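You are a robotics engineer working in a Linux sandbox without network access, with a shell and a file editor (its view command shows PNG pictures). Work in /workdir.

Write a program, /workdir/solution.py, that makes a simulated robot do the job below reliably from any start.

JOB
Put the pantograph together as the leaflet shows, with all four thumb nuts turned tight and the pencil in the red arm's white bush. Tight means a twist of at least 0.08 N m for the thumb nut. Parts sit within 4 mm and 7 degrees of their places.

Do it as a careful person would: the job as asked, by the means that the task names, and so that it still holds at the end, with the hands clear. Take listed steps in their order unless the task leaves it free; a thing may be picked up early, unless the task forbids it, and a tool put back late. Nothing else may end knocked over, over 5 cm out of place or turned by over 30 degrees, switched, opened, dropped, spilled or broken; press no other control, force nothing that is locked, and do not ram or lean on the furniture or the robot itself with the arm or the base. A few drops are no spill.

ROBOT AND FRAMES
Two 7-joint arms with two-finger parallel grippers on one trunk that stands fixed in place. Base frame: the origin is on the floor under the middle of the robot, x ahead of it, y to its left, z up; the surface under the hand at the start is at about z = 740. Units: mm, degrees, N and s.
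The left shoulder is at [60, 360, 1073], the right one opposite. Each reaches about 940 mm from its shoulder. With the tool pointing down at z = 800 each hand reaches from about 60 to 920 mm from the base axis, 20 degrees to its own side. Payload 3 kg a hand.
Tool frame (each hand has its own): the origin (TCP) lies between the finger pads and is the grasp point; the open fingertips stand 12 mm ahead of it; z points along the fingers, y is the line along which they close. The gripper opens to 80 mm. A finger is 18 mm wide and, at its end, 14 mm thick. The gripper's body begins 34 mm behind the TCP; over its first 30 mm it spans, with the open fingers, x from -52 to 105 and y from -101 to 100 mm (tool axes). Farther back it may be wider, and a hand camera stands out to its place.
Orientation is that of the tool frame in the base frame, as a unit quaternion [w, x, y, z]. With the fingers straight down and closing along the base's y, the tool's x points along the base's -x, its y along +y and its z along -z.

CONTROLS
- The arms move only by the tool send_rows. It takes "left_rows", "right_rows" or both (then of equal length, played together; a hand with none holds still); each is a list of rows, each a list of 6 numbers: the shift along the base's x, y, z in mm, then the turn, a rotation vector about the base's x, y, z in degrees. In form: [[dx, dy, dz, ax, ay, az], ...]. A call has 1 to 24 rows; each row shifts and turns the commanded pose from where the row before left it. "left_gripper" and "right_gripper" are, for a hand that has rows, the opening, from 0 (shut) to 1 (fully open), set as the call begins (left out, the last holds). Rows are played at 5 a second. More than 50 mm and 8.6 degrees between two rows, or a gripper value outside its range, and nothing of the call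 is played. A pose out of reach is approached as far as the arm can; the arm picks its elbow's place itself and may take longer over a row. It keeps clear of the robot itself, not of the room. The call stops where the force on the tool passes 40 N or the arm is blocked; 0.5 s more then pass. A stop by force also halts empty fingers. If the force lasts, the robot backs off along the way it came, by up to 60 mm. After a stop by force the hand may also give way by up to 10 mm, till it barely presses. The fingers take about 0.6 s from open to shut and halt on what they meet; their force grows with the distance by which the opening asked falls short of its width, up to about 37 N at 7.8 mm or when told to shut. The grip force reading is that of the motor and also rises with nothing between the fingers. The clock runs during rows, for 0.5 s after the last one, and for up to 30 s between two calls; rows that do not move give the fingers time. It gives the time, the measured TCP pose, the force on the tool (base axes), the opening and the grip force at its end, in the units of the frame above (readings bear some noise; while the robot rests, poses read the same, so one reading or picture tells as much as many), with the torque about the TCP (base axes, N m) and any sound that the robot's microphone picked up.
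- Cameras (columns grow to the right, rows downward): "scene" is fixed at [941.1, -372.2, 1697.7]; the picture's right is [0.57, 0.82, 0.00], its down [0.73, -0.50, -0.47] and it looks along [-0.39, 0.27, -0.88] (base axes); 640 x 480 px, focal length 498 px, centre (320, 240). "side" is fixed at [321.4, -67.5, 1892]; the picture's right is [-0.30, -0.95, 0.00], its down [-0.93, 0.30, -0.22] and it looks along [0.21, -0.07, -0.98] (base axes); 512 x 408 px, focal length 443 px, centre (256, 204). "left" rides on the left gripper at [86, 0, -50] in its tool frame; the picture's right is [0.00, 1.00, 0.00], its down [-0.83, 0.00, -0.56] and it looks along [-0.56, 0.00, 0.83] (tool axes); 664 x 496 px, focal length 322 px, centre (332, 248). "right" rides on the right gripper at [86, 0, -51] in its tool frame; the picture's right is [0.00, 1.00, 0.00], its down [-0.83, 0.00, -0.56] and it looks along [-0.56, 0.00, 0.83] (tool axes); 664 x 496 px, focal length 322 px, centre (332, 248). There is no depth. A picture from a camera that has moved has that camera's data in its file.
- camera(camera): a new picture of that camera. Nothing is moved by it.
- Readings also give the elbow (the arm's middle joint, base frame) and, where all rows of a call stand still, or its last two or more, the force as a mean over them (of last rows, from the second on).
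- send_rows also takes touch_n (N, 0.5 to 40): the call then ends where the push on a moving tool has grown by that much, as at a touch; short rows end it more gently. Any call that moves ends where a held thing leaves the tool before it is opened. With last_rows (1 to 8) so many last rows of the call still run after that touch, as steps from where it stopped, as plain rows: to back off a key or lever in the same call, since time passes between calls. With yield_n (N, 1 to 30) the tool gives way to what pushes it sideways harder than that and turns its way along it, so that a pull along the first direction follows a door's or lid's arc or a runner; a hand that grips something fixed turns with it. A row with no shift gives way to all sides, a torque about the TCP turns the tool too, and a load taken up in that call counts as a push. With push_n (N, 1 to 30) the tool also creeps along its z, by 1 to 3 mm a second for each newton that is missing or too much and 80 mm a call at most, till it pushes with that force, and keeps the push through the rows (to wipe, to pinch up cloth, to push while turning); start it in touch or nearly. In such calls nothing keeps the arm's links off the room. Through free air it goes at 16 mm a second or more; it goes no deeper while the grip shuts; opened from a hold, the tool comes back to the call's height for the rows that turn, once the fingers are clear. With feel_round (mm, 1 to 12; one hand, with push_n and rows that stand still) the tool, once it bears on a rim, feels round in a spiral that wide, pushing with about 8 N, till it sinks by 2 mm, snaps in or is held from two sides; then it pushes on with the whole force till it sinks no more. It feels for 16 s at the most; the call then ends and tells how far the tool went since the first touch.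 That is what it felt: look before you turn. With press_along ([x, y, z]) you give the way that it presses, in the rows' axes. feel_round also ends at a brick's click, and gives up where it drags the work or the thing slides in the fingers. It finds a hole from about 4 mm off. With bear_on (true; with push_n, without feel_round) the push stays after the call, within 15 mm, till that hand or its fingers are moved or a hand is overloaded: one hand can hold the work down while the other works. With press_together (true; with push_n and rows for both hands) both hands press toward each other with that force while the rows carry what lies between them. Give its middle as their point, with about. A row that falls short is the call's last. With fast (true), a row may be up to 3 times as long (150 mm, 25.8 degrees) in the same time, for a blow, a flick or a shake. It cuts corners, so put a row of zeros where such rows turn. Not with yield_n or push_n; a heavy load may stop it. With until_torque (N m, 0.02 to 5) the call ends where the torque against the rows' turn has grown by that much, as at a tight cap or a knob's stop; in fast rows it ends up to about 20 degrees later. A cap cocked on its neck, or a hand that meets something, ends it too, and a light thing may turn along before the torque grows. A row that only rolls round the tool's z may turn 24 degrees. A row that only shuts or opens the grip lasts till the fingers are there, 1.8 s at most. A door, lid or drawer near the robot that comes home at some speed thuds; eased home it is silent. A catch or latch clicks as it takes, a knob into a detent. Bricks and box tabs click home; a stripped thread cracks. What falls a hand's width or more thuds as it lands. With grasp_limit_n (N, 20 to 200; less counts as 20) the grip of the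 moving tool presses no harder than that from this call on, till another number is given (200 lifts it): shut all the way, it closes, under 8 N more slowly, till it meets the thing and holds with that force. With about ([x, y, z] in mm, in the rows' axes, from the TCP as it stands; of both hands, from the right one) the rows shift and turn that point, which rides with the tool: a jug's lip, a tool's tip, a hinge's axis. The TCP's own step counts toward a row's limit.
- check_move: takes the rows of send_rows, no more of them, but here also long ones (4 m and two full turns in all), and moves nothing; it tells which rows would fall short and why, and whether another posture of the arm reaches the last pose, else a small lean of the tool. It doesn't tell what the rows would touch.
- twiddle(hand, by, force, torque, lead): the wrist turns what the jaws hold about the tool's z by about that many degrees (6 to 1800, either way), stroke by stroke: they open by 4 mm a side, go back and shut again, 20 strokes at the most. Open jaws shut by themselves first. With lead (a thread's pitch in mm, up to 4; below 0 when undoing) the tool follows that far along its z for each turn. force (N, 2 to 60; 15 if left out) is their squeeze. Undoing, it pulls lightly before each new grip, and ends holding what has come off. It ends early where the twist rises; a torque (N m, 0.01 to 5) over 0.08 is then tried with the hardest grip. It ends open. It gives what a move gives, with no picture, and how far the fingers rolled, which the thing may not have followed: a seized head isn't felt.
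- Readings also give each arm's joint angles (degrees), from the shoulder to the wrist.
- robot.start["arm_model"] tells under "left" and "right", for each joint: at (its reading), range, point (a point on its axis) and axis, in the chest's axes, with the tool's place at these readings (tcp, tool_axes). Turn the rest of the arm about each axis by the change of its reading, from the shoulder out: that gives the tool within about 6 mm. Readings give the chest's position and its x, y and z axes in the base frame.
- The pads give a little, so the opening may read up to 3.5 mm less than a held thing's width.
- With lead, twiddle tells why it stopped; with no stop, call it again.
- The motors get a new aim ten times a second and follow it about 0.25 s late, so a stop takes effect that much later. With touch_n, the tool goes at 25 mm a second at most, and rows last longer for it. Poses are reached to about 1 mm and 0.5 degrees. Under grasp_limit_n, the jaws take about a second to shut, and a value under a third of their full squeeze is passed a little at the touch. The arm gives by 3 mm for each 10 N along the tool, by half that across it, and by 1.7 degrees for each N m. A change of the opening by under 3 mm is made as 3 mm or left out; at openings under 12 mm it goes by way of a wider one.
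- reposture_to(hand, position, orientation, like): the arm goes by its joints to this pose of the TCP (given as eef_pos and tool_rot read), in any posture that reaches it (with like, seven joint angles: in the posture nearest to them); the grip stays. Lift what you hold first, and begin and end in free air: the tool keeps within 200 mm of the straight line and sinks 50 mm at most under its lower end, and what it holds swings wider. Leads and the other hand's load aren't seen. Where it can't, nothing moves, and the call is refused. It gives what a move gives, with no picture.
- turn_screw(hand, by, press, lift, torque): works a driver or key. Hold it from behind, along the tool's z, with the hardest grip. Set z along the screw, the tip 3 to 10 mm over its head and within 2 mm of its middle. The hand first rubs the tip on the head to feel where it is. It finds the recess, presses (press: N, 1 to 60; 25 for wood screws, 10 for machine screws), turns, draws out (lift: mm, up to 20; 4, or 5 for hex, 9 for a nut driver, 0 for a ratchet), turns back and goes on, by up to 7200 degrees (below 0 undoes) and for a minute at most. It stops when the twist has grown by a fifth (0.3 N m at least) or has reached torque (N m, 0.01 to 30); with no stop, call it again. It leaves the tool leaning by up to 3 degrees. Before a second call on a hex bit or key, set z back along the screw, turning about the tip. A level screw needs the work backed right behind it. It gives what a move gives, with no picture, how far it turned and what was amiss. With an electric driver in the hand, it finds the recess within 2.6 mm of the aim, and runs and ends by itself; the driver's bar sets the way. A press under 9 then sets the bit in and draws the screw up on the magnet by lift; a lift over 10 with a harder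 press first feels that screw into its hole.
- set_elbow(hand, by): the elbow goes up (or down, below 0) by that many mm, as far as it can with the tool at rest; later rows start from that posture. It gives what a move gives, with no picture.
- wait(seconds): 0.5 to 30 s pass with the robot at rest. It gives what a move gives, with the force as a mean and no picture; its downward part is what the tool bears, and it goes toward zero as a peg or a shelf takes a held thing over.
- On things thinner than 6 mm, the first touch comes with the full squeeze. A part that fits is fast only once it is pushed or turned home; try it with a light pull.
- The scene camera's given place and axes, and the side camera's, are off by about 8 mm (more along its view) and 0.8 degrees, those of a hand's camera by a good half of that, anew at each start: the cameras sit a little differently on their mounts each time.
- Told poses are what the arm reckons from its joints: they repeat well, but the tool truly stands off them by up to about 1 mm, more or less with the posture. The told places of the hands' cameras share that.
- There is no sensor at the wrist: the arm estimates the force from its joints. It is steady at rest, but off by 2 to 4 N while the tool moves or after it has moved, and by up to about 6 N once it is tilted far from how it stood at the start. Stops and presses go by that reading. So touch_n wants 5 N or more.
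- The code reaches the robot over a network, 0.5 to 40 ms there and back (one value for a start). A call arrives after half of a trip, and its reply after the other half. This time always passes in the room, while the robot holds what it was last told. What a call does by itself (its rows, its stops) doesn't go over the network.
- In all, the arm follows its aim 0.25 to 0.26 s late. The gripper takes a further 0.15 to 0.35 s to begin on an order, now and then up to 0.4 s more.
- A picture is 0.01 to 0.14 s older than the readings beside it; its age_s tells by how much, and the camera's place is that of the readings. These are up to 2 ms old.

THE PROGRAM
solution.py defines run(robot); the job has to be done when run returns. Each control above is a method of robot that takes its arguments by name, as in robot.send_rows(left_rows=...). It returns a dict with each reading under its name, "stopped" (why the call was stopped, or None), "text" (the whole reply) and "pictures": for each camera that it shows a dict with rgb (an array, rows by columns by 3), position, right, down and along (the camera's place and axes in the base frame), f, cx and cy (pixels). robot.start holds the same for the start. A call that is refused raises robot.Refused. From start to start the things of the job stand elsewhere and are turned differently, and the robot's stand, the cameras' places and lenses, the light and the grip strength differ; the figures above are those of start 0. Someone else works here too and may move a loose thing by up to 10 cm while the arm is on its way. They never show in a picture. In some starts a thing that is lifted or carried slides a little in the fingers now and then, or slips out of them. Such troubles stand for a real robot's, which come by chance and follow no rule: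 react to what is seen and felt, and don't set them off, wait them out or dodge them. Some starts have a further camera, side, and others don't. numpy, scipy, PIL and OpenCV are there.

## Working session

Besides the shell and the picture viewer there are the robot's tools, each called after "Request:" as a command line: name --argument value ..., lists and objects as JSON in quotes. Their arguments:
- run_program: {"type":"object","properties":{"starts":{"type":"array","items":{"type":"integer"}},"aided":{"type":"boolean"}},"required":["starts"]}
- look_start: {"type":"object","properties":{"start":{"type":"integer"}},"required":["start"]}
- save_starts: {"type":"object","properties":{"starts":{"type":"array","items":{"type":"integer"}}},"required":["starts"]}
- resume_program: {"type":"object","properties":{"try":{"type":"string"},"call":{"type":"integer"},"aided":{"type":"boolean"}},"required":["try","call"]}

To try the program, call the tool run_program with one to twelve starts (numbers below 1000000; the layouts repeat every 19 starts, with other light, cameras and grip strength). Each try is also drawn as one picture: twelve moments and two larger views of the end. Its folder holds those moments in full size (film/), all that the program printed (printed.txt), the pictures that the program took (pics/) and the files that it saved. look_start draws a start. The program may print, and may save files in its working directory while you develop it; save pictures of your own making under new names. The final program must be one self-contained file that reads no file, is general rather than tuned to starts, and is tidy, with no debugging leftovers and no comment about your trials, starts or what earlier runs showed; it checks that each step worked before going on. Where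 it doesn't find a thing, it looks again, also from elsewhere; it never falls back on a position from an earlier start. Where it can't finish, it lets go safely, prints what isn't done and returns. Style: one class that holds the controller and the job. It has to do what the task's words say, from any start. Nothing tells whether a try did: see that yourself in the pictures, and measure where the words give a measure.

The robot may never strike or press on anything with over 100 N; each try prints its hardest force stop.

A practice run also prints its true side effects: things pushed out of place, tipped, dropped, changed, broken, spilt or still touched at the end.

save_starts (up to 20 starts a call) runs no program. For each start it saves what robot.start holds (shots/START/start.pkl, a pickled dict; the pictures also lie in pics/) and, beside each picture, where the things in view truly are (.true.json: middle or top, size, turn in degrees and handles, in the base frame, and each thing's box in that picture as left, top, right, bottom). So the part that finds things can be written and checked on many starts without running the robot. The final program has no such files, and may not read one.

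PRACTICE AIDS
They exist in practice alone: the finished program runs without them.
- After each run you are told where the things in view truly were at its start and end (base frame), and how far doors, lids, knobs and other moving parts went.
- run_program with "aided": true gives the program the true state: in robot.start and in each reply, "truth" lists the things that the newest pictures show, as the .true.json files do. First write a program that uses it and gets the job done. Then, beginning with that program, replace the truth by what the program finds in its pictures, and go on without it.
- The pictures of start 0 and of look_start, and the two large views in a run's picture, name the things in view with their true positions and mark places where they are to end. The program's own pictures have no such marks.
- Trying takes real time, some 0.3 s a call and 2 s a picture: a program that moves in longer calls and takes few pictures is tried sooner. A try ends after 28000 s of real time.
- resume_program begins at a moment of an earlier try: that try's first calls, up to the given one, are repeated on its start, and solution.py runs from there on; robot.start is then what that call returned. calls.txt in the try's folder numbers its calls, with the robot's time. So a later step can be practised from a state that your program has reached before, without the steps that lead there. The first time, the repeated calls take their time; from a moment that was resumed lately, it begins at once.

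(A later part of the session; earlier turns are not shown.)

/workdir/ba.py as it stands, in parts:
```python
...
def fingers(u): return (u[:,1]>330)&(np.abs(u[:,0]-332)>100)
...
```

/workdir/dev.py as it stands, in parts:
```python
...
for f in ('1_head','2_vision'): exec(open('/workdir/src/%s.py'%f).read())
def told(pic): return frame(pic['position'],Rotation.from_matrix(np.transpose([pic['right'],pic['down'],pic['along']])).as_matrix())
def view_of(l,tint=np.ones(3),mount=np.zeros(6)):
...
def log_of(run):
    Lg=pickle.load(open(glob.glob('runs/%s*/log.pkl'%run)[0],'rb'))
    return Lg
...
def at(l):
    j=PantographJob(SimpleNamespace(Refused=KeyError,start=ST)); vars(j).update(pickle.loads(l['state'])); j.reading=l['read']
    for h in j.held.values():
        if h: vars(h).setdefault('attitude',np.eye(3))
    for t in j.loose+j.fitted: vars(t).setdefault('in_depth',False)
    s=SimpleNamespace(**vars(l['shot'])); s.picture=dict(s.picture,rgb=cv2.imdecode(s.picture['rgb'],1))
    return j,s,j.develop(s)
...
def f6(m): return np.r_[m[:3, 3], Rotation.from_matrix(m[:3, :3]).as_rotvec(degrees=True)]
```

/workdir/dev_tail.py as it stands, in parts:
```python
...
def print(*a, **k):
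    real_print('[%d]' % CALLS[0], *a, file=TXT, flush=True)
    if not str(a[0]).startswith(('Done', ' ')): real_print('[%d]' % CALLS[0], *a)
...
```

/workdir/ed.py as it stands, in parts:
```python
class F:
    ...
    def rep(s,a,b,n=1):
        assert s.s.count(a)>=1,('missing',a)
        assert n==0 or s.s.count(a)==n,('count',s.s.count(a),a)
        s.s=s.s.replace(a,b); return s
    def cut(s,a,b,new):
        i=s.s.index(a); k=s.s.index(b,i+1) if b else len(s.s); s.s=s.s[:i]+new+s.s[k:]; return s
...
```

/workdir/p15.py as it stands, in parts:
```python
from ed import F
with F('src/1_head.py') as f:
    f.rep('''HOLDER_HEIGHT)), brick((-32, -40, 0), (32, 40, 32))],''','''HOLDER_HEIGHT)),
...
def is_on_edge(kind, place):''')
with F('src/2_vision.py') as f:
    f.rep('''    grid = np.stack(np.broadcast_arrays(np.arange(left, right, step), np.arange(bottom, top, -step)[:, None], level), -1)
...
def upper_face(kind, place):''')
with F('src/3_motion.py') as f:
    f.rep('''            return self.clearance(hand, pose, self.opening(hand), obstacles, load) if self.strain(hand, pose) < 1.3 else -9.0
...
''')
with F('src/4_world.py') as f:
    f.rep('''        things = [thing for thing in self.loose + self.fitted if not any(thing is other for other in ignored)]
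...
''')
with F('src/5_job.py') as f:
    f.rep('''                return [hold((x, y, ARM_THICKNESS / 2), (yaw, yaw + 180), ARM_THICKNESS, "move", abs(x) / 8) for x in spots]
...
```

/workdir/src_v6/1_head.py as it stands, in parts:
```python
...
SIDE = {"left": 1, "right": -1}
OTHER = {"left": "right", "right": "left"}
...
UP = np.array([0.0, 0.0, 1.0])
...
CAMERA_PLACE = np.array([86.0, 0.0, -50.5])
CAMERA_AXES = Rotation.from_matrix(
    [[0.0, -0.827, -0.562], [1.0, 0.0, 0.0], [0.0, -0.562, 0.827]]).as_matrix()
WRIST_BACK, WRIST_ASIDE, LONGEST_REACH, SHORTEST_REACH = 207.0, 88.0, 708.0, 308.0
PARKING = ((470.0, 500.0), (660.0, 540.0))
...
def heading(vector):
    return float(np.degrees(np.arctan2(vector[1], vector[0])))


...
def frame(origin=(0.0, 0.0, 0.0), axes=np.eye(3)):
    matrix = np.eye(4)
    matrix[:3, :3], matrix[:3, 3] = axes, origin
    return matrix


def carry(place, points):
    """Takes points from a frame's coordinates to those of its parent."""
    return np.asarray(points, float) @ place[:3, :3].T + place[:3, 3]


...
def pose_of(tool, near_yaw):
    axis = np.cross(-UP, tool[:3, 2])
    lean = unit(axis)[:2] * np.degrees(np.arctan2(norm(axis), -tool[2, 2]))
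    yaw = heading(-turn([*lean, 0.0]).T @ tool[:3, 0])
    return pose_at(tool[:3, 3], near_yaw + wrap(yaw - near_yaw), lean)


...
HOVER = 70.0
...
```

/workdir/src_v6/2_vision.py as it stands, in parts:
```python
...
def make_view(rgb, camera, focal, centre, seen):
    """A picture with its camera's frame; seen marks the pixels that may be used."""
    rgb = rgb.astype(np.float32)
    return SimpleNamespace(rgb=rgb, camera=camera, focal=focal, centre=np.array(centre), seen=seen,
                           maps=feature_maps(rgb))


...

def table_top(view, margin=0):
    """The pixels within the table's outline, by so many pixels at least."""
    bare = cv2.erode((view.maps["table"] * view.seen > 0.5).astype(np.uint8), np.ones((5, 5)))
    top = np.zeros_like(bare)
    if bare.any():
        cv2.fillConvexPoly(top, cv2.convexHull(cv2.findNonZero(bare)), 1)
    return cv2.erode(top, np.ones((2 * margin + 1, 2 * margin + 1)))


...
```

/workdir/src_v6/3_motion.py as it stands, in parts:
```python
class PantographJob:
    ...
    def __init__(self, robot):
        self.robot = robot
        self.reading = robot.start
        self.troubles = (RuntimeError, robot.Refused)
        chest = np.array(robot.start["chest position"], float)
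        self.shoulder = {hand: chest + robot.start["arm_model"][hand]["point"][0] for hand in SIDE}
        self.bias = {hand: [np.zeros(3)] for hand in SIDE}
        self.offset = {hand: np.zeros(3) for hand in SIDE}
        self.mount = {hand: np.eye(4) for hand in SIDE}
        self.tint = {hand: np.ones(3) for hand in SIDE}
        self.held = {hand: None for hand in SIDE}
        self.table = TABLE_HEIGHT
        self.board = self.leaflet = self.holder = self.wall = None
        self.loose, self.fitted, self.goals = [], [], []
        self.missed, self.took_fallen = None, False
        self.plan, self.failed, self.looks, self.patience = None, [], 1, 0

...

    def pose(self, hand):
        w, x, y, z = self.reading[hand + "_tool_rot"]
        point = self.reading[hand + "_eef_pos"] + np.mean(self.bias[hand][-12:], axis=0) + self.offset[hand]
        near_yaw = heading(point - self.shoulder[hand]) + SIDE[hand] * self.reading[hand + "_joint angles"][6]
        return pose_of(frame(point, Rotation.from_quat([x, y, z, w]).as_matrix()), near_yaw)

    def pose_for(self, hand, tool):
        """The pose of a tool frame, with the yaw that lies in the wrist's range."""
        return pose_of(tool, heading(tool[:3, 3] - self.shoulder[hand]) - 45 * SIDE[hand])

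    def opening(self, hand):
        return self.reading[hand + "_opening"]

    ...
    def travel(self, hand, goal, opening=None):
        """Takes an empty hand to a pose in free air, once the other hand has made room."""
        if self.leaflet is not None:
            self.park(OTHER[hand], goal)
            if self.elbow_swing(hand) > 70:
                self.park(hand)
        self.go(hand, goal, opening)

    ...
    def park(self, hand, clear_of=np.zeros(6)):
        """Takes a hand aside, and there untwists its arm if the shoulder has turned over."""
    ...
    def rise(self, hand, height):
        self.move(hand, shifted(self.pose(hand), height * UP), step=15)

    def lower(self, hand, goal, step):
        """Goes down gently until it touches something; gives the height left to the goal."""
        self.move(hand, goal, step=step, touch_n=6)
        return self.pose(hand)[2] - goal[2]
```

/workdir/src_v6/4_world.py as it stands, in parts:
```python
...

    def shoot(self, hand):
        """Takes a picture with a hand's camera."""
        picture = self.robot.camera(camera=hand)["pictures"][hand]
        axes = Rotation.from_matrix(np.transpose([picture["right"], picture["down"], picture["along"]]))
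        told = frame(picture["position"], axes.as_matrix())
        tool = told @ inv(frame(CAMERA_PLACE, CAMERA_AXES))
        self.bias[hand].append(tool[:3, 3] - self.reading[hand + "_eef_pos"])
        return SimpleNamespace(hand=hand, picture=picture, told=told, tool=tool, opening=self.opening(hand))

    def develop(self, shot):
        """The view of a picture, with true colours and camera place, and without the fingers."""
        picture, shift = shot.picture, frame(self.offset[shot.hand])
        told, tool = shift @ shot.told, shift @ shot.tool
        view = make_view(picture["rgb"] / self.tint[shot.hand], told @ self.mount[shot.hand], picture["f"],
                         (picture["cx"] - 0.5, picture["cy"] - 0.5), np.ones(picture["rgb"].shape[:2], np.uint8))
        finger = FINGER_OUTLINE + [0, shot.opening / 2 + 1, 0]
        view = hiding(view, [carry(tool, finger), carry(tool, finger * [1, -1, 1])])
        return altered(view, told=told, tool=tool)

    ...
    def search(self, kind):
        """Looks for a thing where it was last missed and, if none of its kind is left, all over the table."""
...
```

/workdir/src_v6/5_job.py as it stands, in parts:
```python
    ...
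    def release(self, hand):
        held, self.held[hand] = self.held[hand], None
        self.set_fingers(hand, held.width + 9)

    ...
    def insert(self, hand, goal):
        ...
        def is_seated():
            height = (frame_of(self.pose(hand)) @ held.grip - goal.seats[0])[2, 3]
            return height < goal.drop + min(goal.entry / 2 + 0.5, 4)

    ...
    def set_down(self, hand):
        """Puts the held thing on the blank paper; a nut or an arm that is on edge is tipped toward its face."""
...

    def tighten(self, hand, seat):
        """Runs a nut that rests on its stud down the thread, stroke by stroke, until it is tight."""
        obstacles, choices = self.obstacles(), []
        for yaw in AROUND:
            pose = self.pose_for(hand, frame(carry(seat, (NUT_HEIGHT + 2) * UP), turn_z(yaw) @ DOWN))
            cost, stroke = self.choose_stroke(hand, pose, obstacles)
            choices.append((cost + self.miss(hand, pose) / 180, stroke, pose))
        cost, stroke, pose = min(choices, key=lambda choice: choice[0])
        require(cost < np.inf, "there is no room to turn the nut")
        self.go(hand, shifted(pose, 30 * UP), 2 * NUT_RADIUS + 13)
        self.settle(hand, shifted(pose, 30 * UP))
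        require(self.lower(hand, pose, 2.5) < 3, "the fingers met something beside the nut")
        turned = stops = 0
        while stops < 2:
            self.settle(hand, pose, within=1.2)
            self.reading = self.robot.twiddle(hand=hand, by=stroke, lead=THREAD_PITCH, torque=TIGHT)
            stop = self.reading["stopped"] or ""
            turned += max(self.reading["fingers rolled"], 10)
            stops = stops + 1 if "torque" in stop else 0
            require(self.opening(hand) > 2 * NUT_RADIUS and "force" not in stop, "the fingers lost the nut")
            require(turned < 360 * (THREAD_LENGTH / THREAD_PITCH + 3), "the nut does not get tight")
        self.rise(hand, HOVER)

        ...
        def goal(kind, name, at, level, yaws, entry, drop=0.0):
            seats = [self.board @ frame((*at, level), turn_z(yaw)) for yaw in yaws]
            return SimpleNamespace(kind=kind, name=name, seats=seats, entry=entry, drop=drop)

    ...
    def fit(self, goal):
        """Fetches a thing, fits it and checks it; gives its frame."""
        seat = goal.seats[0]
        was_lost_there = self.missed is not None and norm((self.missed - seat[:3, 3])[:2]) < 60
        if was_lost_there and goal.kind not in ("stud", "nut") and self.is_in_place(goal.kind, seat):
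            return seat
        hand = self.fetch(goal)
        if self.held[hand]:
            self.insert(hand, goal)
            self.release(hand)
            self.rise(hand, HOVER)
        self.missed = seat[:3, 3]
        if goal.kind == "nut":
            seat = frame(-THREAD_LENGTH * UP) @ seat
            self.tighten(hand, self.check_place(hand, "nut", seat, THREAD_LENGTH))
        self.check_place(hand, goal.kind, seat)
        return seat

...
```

```bash
cd /workdir; cat > t58.py <<'E'
import pickle,glob,numpy as np
from scipy.spatial.transform import Rotation
np.set_printoptions(precision=1,suppress=True,linewidth=200)
for f in sorted(glob.glob('/workdir/shots/*/start.pkl'),key=lambda f:int(f.split('/')[-2])):
    if int(f.split('/')[-2])<19: continue
    s=pickle.load(open(f,'rb')); o=[]
    for h in ('left','right'):
        w,x,y,z=s[h+'_tool_rot']; R=Rotation.from_quat([x,y,z,w]).as_matrix(); p=s['pictures'][h]
        o.append((R.T@(np.array(p['position'])-s[h+'_eef_pos']), (R.T@p['along']*100).round(1), p['f'],p['cx'],p['cy'],p['rgb'].shape[:2]))
    print(f.split('/')[-2],*o[0],'|',*o[1])
s=pickle.load(open('/workdir/shots/210/start.pkl','rb')); print({k:v for k,v in s.items() if k not in('pictures','arm_model','text')}); print(s['arm_model']['left'].keys(), s['arm_model']['left']['tcp']); print(s.get('text'))
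E
python t58.py
```

```text
83 [ 85.5   0.7 -50.5] [-56.3  -0.   82.7] 321.5 332.0 248.0 (496, 664) | [ 87.   -0.1 -50.4] [-56.4  -0.1  82.6] 321.5 332.0 248.0 (496, 664)
103 [ 87.8   1.  -49. ] [-56.1  -0.   82.8] 321.5 332.0 248.0 (496, 664) | [ 86.8   0.2 -50.6] [-56.2  -0.   82.7] 321.5 332.0 248.0 (496, 664)
134 [ 84.9  -0.1 -50.7] [-56.4   0.1  82.6] 321.5 332.0 248.0 (496, 664) | [ 86.3   0.4 -50.2] [-56.3   0.   82.6] 321.5 332.0 248.0 (496, 664)
135 [ 86.8   0.3 -50.3] [-56.1   0.   82.8] 321.5 332.0 248.0 (496, 664) | [ 86.2  -0.6 -50.4] [-56.1  -0.1  82.8] 321.5 332.0 248.0 (496, 664)
147 [ 87.1   0.6 -50.3] [-56.1   0.1  82.8] 321.5 332.0 248.0 (496, 664) | [ 86.1  -0.6 -50.7] [-56.1   0.1  82.8] 321.5 332.0 248.0 (496, 664)
149 [ 85.8  -1.  -50.6] [-56.2  -0.1  82.7] 321.5 332.0 248.0 (496, 664) | [ 85.8   0.6 -50.6] [-56.3  -0.2  82.7] 321.5 332.0 248.0 (496, 664)
153 [ 86.4  -0.7 -50.2] [-56.3  -0.1  82.6] 321.5 332.0 248.0 (496, 664) | [ 87.7   0.4 -49.1] [-56.2   0.   82.7] 321.5 332.0 248.0 (496, 664)
154 [ 87.    0.7 -50.5] [-56.1   0.1  82.8] 321.5 332.0 248.0 (496, 664) | [ 86.7  -0.5 -50.4] [-56.2   0.1  82.7] 321.5 332.0 248.0 (496, 664)
200 [ 87.    0.4 -50.5] [-56.3   0.2  82.6] 321.5 332.0 248.0 (496, 664) | [ 86.2  -0.4 -50.4] [-56.3   0.   82.6] 321.5 332.0 248.0 (496, 664)
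201 [ 86.8   0.7 -50.5] [-56.2   0.   82.7] 321.5 332.0 248.0 (496, 664) | [ 86.7  -0.8 -50.3] [-56.3   0.   82.7] 321.5 332.0 248.0 (496, 664)
202 [ 86.2  -1.  -50.3] [-56.3  -0.   82.6] 321.5 332.0 248.0 (496, 664) | [ 85.7   0.  -50.8] [-56.3  -0.   82.7] 321.5 332.0 248.0 (496, 664)
203 [ 86.4   0.3 -50.3] [-56.2  -0.2  82.7] 321.5 332.0 248.0 (496, 664) | [ 86.4  -0.6 -50.4] [-56.1  -0.1  82.8] 321.5 332.0 248.0 (496, 664)
204 [ 86.9  -0.9 -50.3] [-56.2   0.   82.7] 321.5 332.0 248.0 (496, 664) | [ 85.6   0.  -50.4] [-56.2   0.1  82.7] 321.5 332.0 248.0 (496, 664)
205 [ 87.3   0.7 -50.5] [-56.3  -0.   82.6] 321.5 332.0 248.0 (496, 664) | [ 86.6  -0.8 -50.6] [-56.3   0.1  82.6] 321.5 332.0 248.0 (496, 664)
206 [ 85.9  -1.  -50.5] [-56.1   0.   82.8] 321.5 332.0 248.0 (496, 664) | [ 85.7   0.5 -50.6] [-56.1   0.1  82.8] 321.5 332.0 248.0 (496, 664)
207 [ 85.8   1.1 -50.2] [-56.3   0.   82.6] 321.5 332.0 248.0 (496, 664) | [ 86.6  -0.  -50.6] [-56.2   0.1  82.7] 321.5 332.0 248.0 (496, 664)
208 [ 86.8  -0.2 -50.3] [-56.4   0.1  82.6] 321.5 332.0 248.0 (496, 664) | [ 86.2  -0.7 -50.5] [-56.3   0.1  82.6] 321.5 332.0 248.0 (496, 664)
209 [ 86.6   1.  -50. ] [-56.4  -0.1  82.6] 321.5 332.0 248.0 (496, 664) | [ 86.9  -0.4 -50.5] [-56.3  -0.2  82.6] 321.5 332.0 248.0 (496, 664)
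210 [ 89.7   1.  -47.8] [-56.1   0.1  82.8] 321.5 332.0 248.0 (496, 664) | [ 86.9  -0.  -50.6] [-56.1   0.1  82.8] 321.5 332.0 248.0 (496, 664)
211 [ 85.6  -1.1 -50.3] [-56.2  -0.1  82.7] 321.5 332.0 248.0 (496, 664) | [ 85.9   1.  -50.5] [-56.2  -0.1  82.7] 321.5 332.0 248.0 (496, 664)
{'stopped': None, 'time_s': 0.0, 'left_eef_pos': [504.6, 217.2, 1032.4], 'left_tool_rot': [0.0, 0.0, 1.0, 0.0], 'left_ft_force': [0.0, 0.0, 0.0], 'left_ft_torque': [0.0, 0.0, 0.0], 'left_opening': 80.0, 'left_grip_force': 0.0, 'left_joint angles': [11.4, -11.2, 6.3, 137.2, 1.5, 53.9, 16.7], 'left_elbow': [77.0, 347.2, 1399.1], 'right_eef_pos': [546.4, -165.3, 1042.8], 'right_tool_rot': [0.001, -0.001, 1.0, 0.0], 'right_ft_force': [0.0, 0.0, 0.0], 'right_ft_torque': [0.0, 0.0, 0.0], 'right_opening': 80.0, 'right_grip_force': 0.1, 'right_joint angles': [17.2, -2.4, 4.6, 125.8, 0.2, 56.5, 21.6], 'right_elbow': [124.1, -333.1, 1392.2], 'chest position': [0.1, 0.1, 1073.0], 'chest axes': [[1.0, 0.0004, 0.0], [-0.0004, 1.0, 0.0], [0.0, 0.0, 1.0]]}
dict_keys(['at', 'range', 'point', 'axis', 'slides', 'tcp', 'tool_axes']) [504.7, 217.0, -40.5]
time_s: 0.0
left_eef_pos: [504.6, 217.2, 1032.4]
left_tool_rot: [0.0, 0.0, 1.0, 0.0]
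left_ft_force: [0.0, 0.0, 0.0]
left_ft_torque: [0.0, 0.0, 0.0]
left_opening: 80.0
left_grip_force: 0.0
left_joint angles: [11.4, -11.2, 6.3, 137.2, 1.5, 53.9, 16.7]
left_elbow: [77.0, 347.2, 1399.1]
right_eef_pos: [546.4, -165.3, 1042.8]
right_tool_rot: [0.001, -0.001, 1.0, 0.0]
right_ft_force: [0.0, 0.0, 0.0]
right_ft_torque: [0.0, 0.0, 0.0]
right_opening: 80.0
right_grip_force: 0.1
right_joint angles: [17.2, -2.4, 4.6, 125.8, 0.2, 56.5, 21.6]
right_elbow: [124.1, -333.1, 1392.2]
chest position: [0.1, 0.1, 1073.0]
chest axes: [[1.0, 0.0004, 0.0], [-0.0004, 1.0, 0.0], [0.0, 0.0, 1.0]]
```

```bash
cd /workdir; python - <<'E'
from ed import F
with F('src/2_vision.py') as f:
    f.rep('''def table_top(view, margin=0):''','''def split_gaps(gaps):
    """Splits gaps, each with the tool's axes at its time, into a part fixed in the room and one fixed on the tool."""
    give = np.array([1, 1, 0.3, 3, 1, 3])
    rows = np.vstack([np.c_[np.eye(3), axes] for _, axes in gaps] + [np.diag(0.2 / give)])
    return np.linalg.lstsq(rows, np.concatenate([gap for gap, _ in gaps] + [np.zeros(6)]), rcond=None)[0].reshape(2, 3)


def table_top(view, margin=0):''')
with F('src/3_motion.py') as f:
    f.rep('np.mean(self.bias[hand][-12:], axis=0)','self.bias[hand]')
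with F('src/1_head.py') as f:
    f.rep('''        self.bias = {hand: [np.zeros(3)] for hand in SIDE}
''','''        self.gaps = {hand: [] for hand in SIDE}
        self.bias = {hand: np.zeros(3) for hand in SIDE}
        self.camera_place = {hand: CAMERA_PLACE for hand in SIDE}
''')
with F('src/4_world.py') as f:
    f.cut('    def shoot(self, hand):','        view = make_view(','''    def shoot(self, hand):
        """Takes a picture with a hand's camera, and brings the tool's readings in line with the camera's place."""
        picture = self.robot.camera(camera=hand)["pictures"][hand]
        axes = Rotation.from_matrix(np.transpose([picture["right"], picture["down"], picture["along"]]))
        told = frame(picture["position"], axes.as_matrix())
        tool = told @ inv(frame(CAMERA_PLACE, CAMERA_AXES))
        self.gaps[hand].append((tool[:3, 3] - self.reading[hand + "_eef_pos"], tool[:3, :3]))
        self.bias[hand], shift = split_gaps(self.gaps[hand])
        self.camera_place[hand] = CAMERA_PLACE + shift
        return SimpleNamespace(hand=hand, picture=picture, told=told, opening=self.opening(hand))

    def develop(self, shot):
        """The view of a picture, with true colours and camera place, and without the fingers."""
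        picture, told = shot.picture, frame(self.offset[shot.hand]) @ shot.told
        tool = told @ inv(frame(self.camera_place[shot.hand], CAMERA_AXES))
''')
E
cat > t59.py <<'E'
from dev import *
import glob
np.set_printoptions(precision=1,suppress=True,linewidth=200)
for run in sorted(glob.glob('runs/025*'))+sorted(glob.glob('runs/018*')):
    L=log_of(run[5:]); out=[]
    for h in SIDE:
        G=[(l['shot'].tool[:3,3]-l['read'][h+'_eef_pos'],l['shot'].tool[:3,:3]) for l in L if l['shot'].hand==h]
        n=7 if h=='left' else 6; e=[]
        for k in range(n,len(G)):
            b,c=split_gaps(G[:k]); e.append(norm(b+G[k][1]@c-G[k][0]))
        out.append('%s c0 %s c %s pred %.1f max %.1f'%(h[0],split_gaps(G[:n])[1],split_gaps(G)[1],np.mean(e or [0]),max(e or [0])))
    print(run[5:],*out)
E
python t59.py
python - <<'E'
import glob,re,collections
H=[];feel=collections.Counter()
for f in sorted(glob.glob('/workdir/runs/0[12]*/log.txt')):
    kind=None;seq=[]
    for l in open(f):
        m=re.search(r'grasp (\S+( arm)?) \w+ .*\] (fit|move|upend|drag)',l)
        if m: kind=m[1] if m[3]=='fit' else None; seq=[]; st=0
        if 'grip change' in l: st=1
        if kind=='nut' and st and 'lowered' in l: seq.append(float(re.search(r'left (\S+)',l)[1]))
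        if kind=='nut' and 'FEEL' in l: seq.append('F')
        if kind=='nut' and ('in place' in l or 'slipped' in l or 'did not' in l or 'Done' in l):
            if len(seq)>1: print(f[14:-8],seq,l[:70].strip())
            if seq: H.append(seq[0])
            kind=None
import numpy as np; print(len(H),np.percentile(H,[0,5,25,50,75,95,100]))
E
```

```text
025_start146 l c0 [ 0.1 -0.2 -0. ] c [ 0.2  0.  -0. ] pred 0.3 max 0.5 r c0 [ 0.   0.1 -0.3] c [ 0.2 -0.  -0.3] pred 0.3 max 0.6
025_start147 l c0 [ 0.4 -0.1  0.1] c [ 0.4 -0.1  0.1] pred 0.0 max 0.0 r c0 [0.1 0.  0.1] c [0.2 0.1 0.1] pred 0.3 max 0.4
025_start148 l c0 [0.3 0.1 0.1] c [0.2 0.1 0.2] pred 0.3 max 0.6 r c0 [-0.1 -0.1 -0. ] c [ 0.2 -0.  -0.1] pred 0.3 max 0.5
025_start149 l c0 [0.1 0.2 0. ] c [0.2 0.  0. ] pred 0.3 max 0.5 r c0 [ 0.1  0.2 -0.1] c [ 0.2  0.1 -0.2] pred 0.3 max 0.7
025_start150 l c0 [ 0.2 -0.2 -0.1] c [ 0.2  0.  -0. ] pred 0.3 max 0.6 r c0 [ 0.3 -0.1 -0.1] c [ 0.2 -0.  -0. ] pred 0.3 max 0.7
025_start151 l c0 [ 0.1  0.  -0.1] c [ 0.1 -0.   0.1] pred 0.3 max 0.6 r c0 [0.3 0.  0. ] c [ 0.2 -0.1 -0.1] pred 0.3 max 0.5
025_start152 l c0 [ 0.1 -0.   0. ] c [ 0.1 -0.   0.1] pred 0.3 max 0.5 r c0 [0.2 0.  0. ] c [ 0.2 -0.1  0. ] pred 0.2 max 0.5
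025_start153 l c0 [ 0.1 -0.1  0.1] c [ 0.1 -0.1 -0.1] pred 0.3 max 0.5 r c0 [1.8 0.1 0.9] c [1.9 0.1 1. ] pred 0.3 max 0.5
025_start154 l c0 [ 0.1 -0.1  0.3] c [0.1 0.  0.3] pred 0.3 max 0.7 r c0 [ 0.2 -0.   0.2] c [ 0.3 -0.   0.1] pred 0.4 max 0.4
025_start155 l c0 [0.2 0.2 0.4] c [0.2 0.  0.2] pred 0.2 max 0.5 r c0 [ 0.  -0.   0.2] c [0.1 0.  0.3] pred 0.3 max 0.4
025_start156 l c0 [ 0.4  0.3 -0. ] c [0.2 0.2 0. ] pred 0.3 max 0.7 r c0 [ 0.  -0.   0.1] c [ 0.1  0.2 -0.2] pred 0.3 max 0.7
025_start157 l c0 [ 0.2  0.1 -0.1] c [ 0.3  0.  -0. ] pred 0.3 max 0.6 r c0 [ 0.2  0.1 -0.1] c [ 0.2 -0.  -0.1] pred 0.3 max 0.5
018_start100 l c0 [ 0.2 -0.1  0.2] c [ 0.2 -0.1  0.1] pred 0.3 max 0.5 r c0 [ 0.2 -0.1 -0.1] c [ 0.2 -0.  -0. ] pred 0.3 max 0.5
018_start101 l c0 [ 0.2 -0.   0.1] c [ 0.2 -0.1  0. ] pred 0.3 max 0.6 r c0 [ 0.2  0.  -0. ] c [0.2 0.  0.1] pred 0.3 max 0.5
018_start102 l c0 [ 0.2 -0.1 -0. ] c [ 0.2 -0.1 -0.1] pred 0.3 max 0.6 r c0 [ 0.1 -0.3 -0. ] c [ 0.2 -0.1 -0.1] pred 0.3 max 0.4
018_start103 l c0 [2.2 0.  1.5] c [ 2.2 -0.1  1.5] pred 0.2 max 0.6 r c0 [ 0.2 -0.2  0.1] c [ 0.1 -0.1  0.2] pred 0.3 max 0.5
018_start104 l c0 [ 0.2 -0.1 -0.1] c [ 0.1 -0.  -0. ] pred 0.3 max 0.7 r c0 [ 0.3 -0.1  0.1] c [ 0.1 -0.   0.1] pred 0.3 max 0.5
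018_start105 l c0 [0.4 0.3 0.1] c [0.3 0.2 0.1] pred 0.2 max 0.5 r c0 [0.3 0.2 0.1] c [0.2 0.1 0.2] pred 0.3 max 0.7
018_start106 l c0 [ 0.3 -0.1  0.3] c [0.2 0.1 0.1] pred 0.3 max 0.5 r c0 [ 0.2 -0.1 -0.1] c [ 0.2  0.1 -0.1] pred 0.3 max 0.5
018_start109 l c0 [0.2 0.1 0. ] c [0.2 0.1 0.1] pred 0.2 max 0.4 r c0 [ 0.3 -0.2 -0. ] c [ 0.2  0.  -0.1] pred 0.2 max 0.5
018_start111 l c0 [ 0.3 -0.4  0.1] c [ 0.2 -0.1  0.2] pred 0.3 max 0.6 r c0 [0.4 0.1 0.2] c [ 0.3 -0.   0.3] pred 0.3 max 0.5
018_start112 l c0 [ 0.  -0.2  0. ] c [0.1 0.  0.1] pred 0.3 max 0.6 r c0 [0.2 0.  0. ] c [0.  0.  0.1] pred 0.3 max 0.4
018_start95 l c0 [ 0.2 -0.1  0.1] c [ 0.2 -0.1 -0.1] pred 0.3 max 0.6 r c0 [ 0.4 -0.   0.1] c [ 0.2 -0.1  0. ] pred 0.3 max 0.6
018_start96 l c0 [ 0.2 -0.2 -0.1] c [ 0.2 -0.1  0.1] pred 0.3 max 0.5 r c0 [ 0.3 -0.1 -0. ] c [ 0.2 -0.1 -0.1] pred 0.3 max 0.5
016_start83 [7.3, 'F', 1.0] [451]   1512s in place True [ 0.3  0.7  4.3 -0.6  0.9 -0. ] 0.75
016_start83 [23.7, 'F', 22.4, 23.3, 'F', 22.3, 23.6, 'F', 20.2] [1906] the thumb nut on the near stud: the nut did not go into its pla
016_start88 [10.4, 'F', 10.1, 10.2, 'F', 10.2, 10.1, 'F', 10.1] [447] the thumb nut on the left stud: the nut did not go into its plac
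016_start88 [10.2, 'F', 9.1, 10.1, 'F', 10.2, 9.8, 'F', 9.8] [494] the thumb nut on the left stud: the nut did not go into its plac
016_start88 [10.5, 'F', 9.6, 10.2, 'F', 9.8, 9.9, 'F', 10.2] [537] the thumb nut on the left stud: the nut did not go into its plac
016_start88 [10.3, 'F', 9.2, 9.8, 'F', 9.7, 9.9, 'F', 10.0] [577] the thumb nut on the left stud: the nut did not go into its plac
016_start88 [10.1, 'F', 9.7, 10.3, 'F', 9.8, 10.2, 'F', 10.0] [637] the thumb nut on the left stud: the nut did not go into its plac
024_start140 [6.0, 5.0] [744]   1416s in place [-0.1 -0.1  9.2  0.2 -0.5 -0. ] 0.49
228 [ 1.5    2.235  2.5    2.7    3.     3.4   23.7  ]Traceback (most recent call last):
  File "<stdin>", line 14, in <module>
  File "/workdir/ed.py", line 4, in rep
    assert s.s.count(a)>=1,('missing',a)
           ^^^^^^^^^^^^^^^
AssertionError: ('missing', '        self.bias = {hand: [np.zeros(3)] for hand in SIDE}\n')
```

```bash
cd /workdir; python - <<'E'
from ed import F
with F('src/3_motion.py') as f:
    f.rep('''        self.bias = {hand: [np.zeros(3)] for hand in SIDE}
''','''        self.gaps = {hand: [] for hand in SIDE}
        self.bias = {hand: np.zeros(3) for hand in SIDE}
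        self.camera_place = {hand: CAMERA_PLACE for hand in SIDE}
''')
with F('src/4_world.py') as f:
    f.cut('    def shoot(self, hand):','        view = make_view(','''    def shoot(self, hand):
        """Takes a picture with a hand's camera, and brings the tool's readings in line with the camera's place."""
        picture = self.robot.camera(camera=hand)["pictures"][hand]
        axes = Rotation.from_matrix(np.transpose([picture["right"], picture["down"], picture["along"]]))
        told = frame(picture["position"], axes.as_matrix())
        tool = told @ inv(frame(CAMERA_PLACE, CAMERA_AXES))
        self.gaps[hand].append((tool[:3, 3] - self.reading[hand + "_eef_pos"], tool[:3, :3]))
        self.bias[hand], shift = split_gaps(self.gaps[hand])
        self.camera_place[hand] = CAMERA_PLACE + shift
        return SimpleNamespace(hand=hand, picture=picture, told=told, opening=self.opening(hand))

    def develop(self, shot):
        """The view of a picture, with true colours and camera place, and without the fingers."""
        picture, told = shot.picture, frame(self.offset[shot.hand]) @ shot.told
        tool = told @ inv(frame(self.camera_place[shot.hand], CAMERA_AXES))
''')
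with F('src/5_job.py') as f:
    f.rep('min(goal.entry / 2 + 0.5, 4)','min(goal.entry - 1, 4)')
    f.rep('''    def tighten(self, hand, seat):''','''    def let_go(self, hand):
        """Lowers the held thing onto whatever lies below it, and leaves it there."""
        pose = self.pose(hand)
        self.lower(hand, np.r_[pose[:2], self.table, pose[3:]], 3)
        self.release(hand)
        self.missed = pose[:3]
        self.rise(hand, HOVER)

    def tighten(self, hand, seat):''')
    f.rep('''            if self.held[hand]:
                self.park(OTHER[hand])
                self.set_down(hand)
''','''            if self.held[hand]:
                with suppress(*self.troubles):
                    self.park(OTHER[hand])
                    self.set_down(hand)
            if self.held[hand]:
                self.let_go(hand)
''')
    f.rep('''                if self.held[hand]:
                    self.lower(hand, np.r_[self.pose(hand)[:2], self.table, self.pose(hand)[3:]], 3)
                    self.release(hand)
                    self.rise(hand, HOVER)
                self.park(hand)
''','''                self.park(hand)
''')
with F('dev.py') as f:
    f.rep("j.reading=l['read']\n","j.reading=l['read']\n    j.bias={h:np.mean(b[-12:],axis=0) if isinstance(b,list) else b for h,b in j.bias.items()}\n")
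E
diff -r src src_v6 | grep -c '^[<>]'; sed -n 1,25p src/4_world.py; grep -n "bias\|CAMERA_PLACE" src/*.py; ./build.sh fast
```

```text
46

    # ------------------------------------------------------------------ seeing

    def shoot(self, hand):
        """Takes a picture with a hand's camera, and brings the tool's readings in line with the camera's place."""
        picture = self.robot.camera(camera=hand)["pictures"][hand]
        axes = Rotation.from_matrix(np.transpose([picture["right"], picture["down"], picture["along"]]))
        told = frame(picture["position"], axes.as_matrix())
        tool = told @ inv(frame(CAMERA_PLACE, CAMERA_AXES))
        self.gaps[hand].append((tool[:3, 3] - self.reading[hand + "_eef_pos"], tool[:3, :3]))
        self.bias[hand], shift = split_gaps(self.gaps[hand])
        self.camera_place[hand] = CAMERA_PLACE + shift
        return SimpleNamespace(hand=hand, picture=picture, told=told, opening=self.opening(hand))

    def develop(self, shot):
        """The view of a picture, with true colours and camera place, and without the fingers."""
        picture, told = shot.picture, frame(self.offset[shot.hand]) @ shot.told
        tool = told @ inv(frame(self.camera_place[shot.hand], CAMERA_AXES))
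        view = make_view(picture["rgb"] / self.tint[shot.hand], told @ self.mount[shot.hand], picture["f"],
                         (picture["cx"] - 0.5, picture["cy"] - 0.5), np.ones(picture["rgb"].shape[:2], np.uint8))
        finger = FINGER_OUTLINE + [0, shot.opening / 2 + 1, 0]
        view = hiding(view, [carry(tool, finger), carry(tool, finger * [1, -1, 1])])
        return altered(view, told=told, tool=tool)

    def photograph(self, hand):
src/1_head.py:27:CAMERA_PLACE = np.array([86.0, 0.0, -50.5])
src/3_motion.py:13:        self.bias = {hand: np.zeros(3) for hand in SIDE}
src/3_motion.py:14:        self.camera_place = {hand: CAMERA_PLACE for hand in SIDE}
src/3_motion.py:29:        point = self.reading[hand + "_eef_pos"] + self.bias[hand] + self.offset[hand]
src/4_world.py:9:        tool = told @ inv(frame(CAMERA_PLACE, CAMERA_AXES))
src/4_world.py:11:        self.bias[hand], shift = split_gaps(self.gaps[hand])
src/4_world.py:12:        self.camera_place[hand] = CAMERA_PLACE + shift
src/4_world.py:189:        ideal = pose_of(frame(target - axes @ (CAMERA_PLACE + distance * CAMERA_AXES[:, 2]), axes), yaw)
1863 solution.py
```

```bash
cd /workdir; python - <<'E'
from ed import F
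with F('src/2_vision.py') as f:
    f.cut('def split_gaps(gaps):','def table_top(view','''def locate_camera(pairs):
    """The readings' bias and a camera's frame on the tool, from the tool's frames as read and the camera's as told."""
    give = np.array([1, 1, 0.3, 3, 1, 3])
    rows = np.vstack([np.c_[np.eye(3), tool[:3, :3]] for tool, _ in pairs] + [np.diag(0.2 / give)])
    gaps = np.concatenate([camera[:3, 3] - carry(tool, CAMERA_PLACE) for tool, camera in pairs] + [np.zeros(6)])
    bias, shift = np.linalg.lstsq(rows, gaps, rcond=None)[0].reshape(2, 3)
    axes = Rotation.from_matrix([tool[:3, :3].T @ camera[:3, :3] for tool, camera in pairs]).mean()
    return bias, frame(CAMERA_PLACE + shift, axes.as_matrix())


''')
with F('src/1_head.py') as f:
    f.rep('''CAMERA_AXES = Rotation.from_matrix(
    [[0.0, -0.827, -0.562], [1.0, 0.0, 0.0], [0.0, -0.562, 0.827]]).as_matrix()
''','')
with F('src/3_motion.py') as f:
    f.rep('''        self.gaps = {hand: [] for hand in SIDE}
''','''        self.sightings = {hand: [] for hand in SIDE}
''')
    f.rep('''        self.camera_place = {hand: CAMERA_PLACE for hand in SIDE}
''','''        self.on_tool = {}
''')
    f.cut('    def pose(self, hand):','    def pose_for(','''    def tool_as_read(self, hand):
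        w, x, y, z = self.reading[hand + "_tool_rot"]
        return frame(self.reading[hand + "_eef_pos"], Rotation.from_quat([x, y, z, w]).as_matrix())

    def pose(self, hand):
        tool = frame(self.bias[hand] + self.offset[hand]) @ self.tool_as_read(hand)
        wrist_turn = SIDE[hand] * self.reading[hand + "_joint angles"][6]
        return pose_of(tool, heading(tool[:3, 3] - self.shoulder[hand]) + wrist_turn)

''')
with F('src/4_world.py') as f:
    f.rep('''        tool = told @ inv(frame(CAMERA_PLACE, CAMERA_AXES))
        self.gaps[hand].append((tool[:3, 3] - self.reading[hand + "_eef_pos"], tool[:3, :3]))
        self.bias[hand], shift = split_gaps(self.gaps[hand])
        self.camera_place[hand] = CAMERA_PLACE + shift
''','''        self.sightings[hand].append((self.tool_as_read(hand), told))
        self.bias[hand], self.on_tool[hand] = locate_camera(self.sightings[hand])
''')
    f.rep('inv(frame(self.camera_place[shot.hand], CAMERA_AXES))','inv(self.on_tool[shot.hand])')
    f.rep('axes @ (CAMERA_PLACE + distance * CAMERA_AXES[:, 2])','axes @ carry(self.on_tool[hand], distance * UP)')
with F('dev.py') as f:
    f.rep("def told(pic)","CAMERA_AXES = Rotation.from_matrix([[0.0, -0.827, -0.562], [1.0, 0.0, 0.0], [0.0, -0.562, 0.827]]).as_matrix()\ndef told(pic)")
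    f.rep("j.reading=l['read']\n","j.reading=l['read']\n    for h in SIDE: j.on_tool.setdefault(h,frame(CAMERA_PLACE,CAMERA_AXES))\n")
E
cat > t59.py <<'E'
from dev import *
import glob
np.set_printoptions(precision=2,suppress=True,linewidth=200)
for run in sorted(glob.glob('runs/025*'))[4:9]+['runs/018_start103']:
    L=log_of(run[5:]); out=[]
    for h in SIDE:
        G=[]
        for l in L:
            if l['shot'].hand==h:
                w,x,y,z=l['read'][h+'_tool_rot']; G.append((frame(l['read'][h+'_eef_pos'],Rotation.from_quat([x,y,z,w]).as_matrix()),l['shot'].told))
        n=7 if h=='left' else 6; e=[]
        for k in range(n,len(G)):
            b,c=locate_camera(G[:k]); e.append(norm((frame(b)@G[k][0]-G[k][1]@inv(c))[:3,3]))
        out.append('%s c0 %s pred %.1f max %.1f'%(h[0],f6(locate_camera(G[:n])[1]@inv(frame(CAMERA_PLACE,CAMERA_AXES))),np.mean(e or [0]),max(e or [0])))
    print(run[5:],*out)
E
python t59.py; awk 'length>120' src/*.py; ./build.sh fast
```

```text
025_start150 l c0 [ 0.15 -0.33 -0.2   0.06 -0.14  0.  ] pred 0.3 max 0.7 r c0 [ 0.26 -0.17 -0.09  0.06 -0.12 -0.03] pred 0.4 max 0.7
025_start151 l c0 [ 0.02  0.1  -0.06 -0.1  -0.04  0.07] pred 0.3 max 0.5 r c0 [ 0.36  0.02  0.08 -0.09 -0.06  0.03] pred 0.3 max 0.5
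025_start152 l c0 [ 0.11 -0.07  0.07 -0.   -0.04  0.01] pred 0.3 max 0.5 r c0 [ 0.27 -0.01  0.1  -0.01 -0.02  0.05] pred 0.2 max 0.5
025_start153 l c0 [ 0.07 -0.18  0.09 -0.02 -0.06  0.03] pred 0.3 max 0.5 r c0 [ 1.86  0.11  0.87 -0.02 -0.05  0.04] pred 0.3 max 0.5
025_start154 l c0 [ 0.06 -0.07  0.37 -0.06  0.02 -0.02] pred 0.3 max 0.7 r c0 [ 0.25  0.04  0.15 -0.05  0.05 -0.04] pred 0.4 max 0.4
018_start103 l c0 [ 2.18  0.    1.46 -0.02  0.01  0.07] pred 0.2 max 0.6 r c0 [ 0.23 -0.23  0.07 -0.01  0.02  0.03] pred 0.3 max 0.5
1865 solution.py
```

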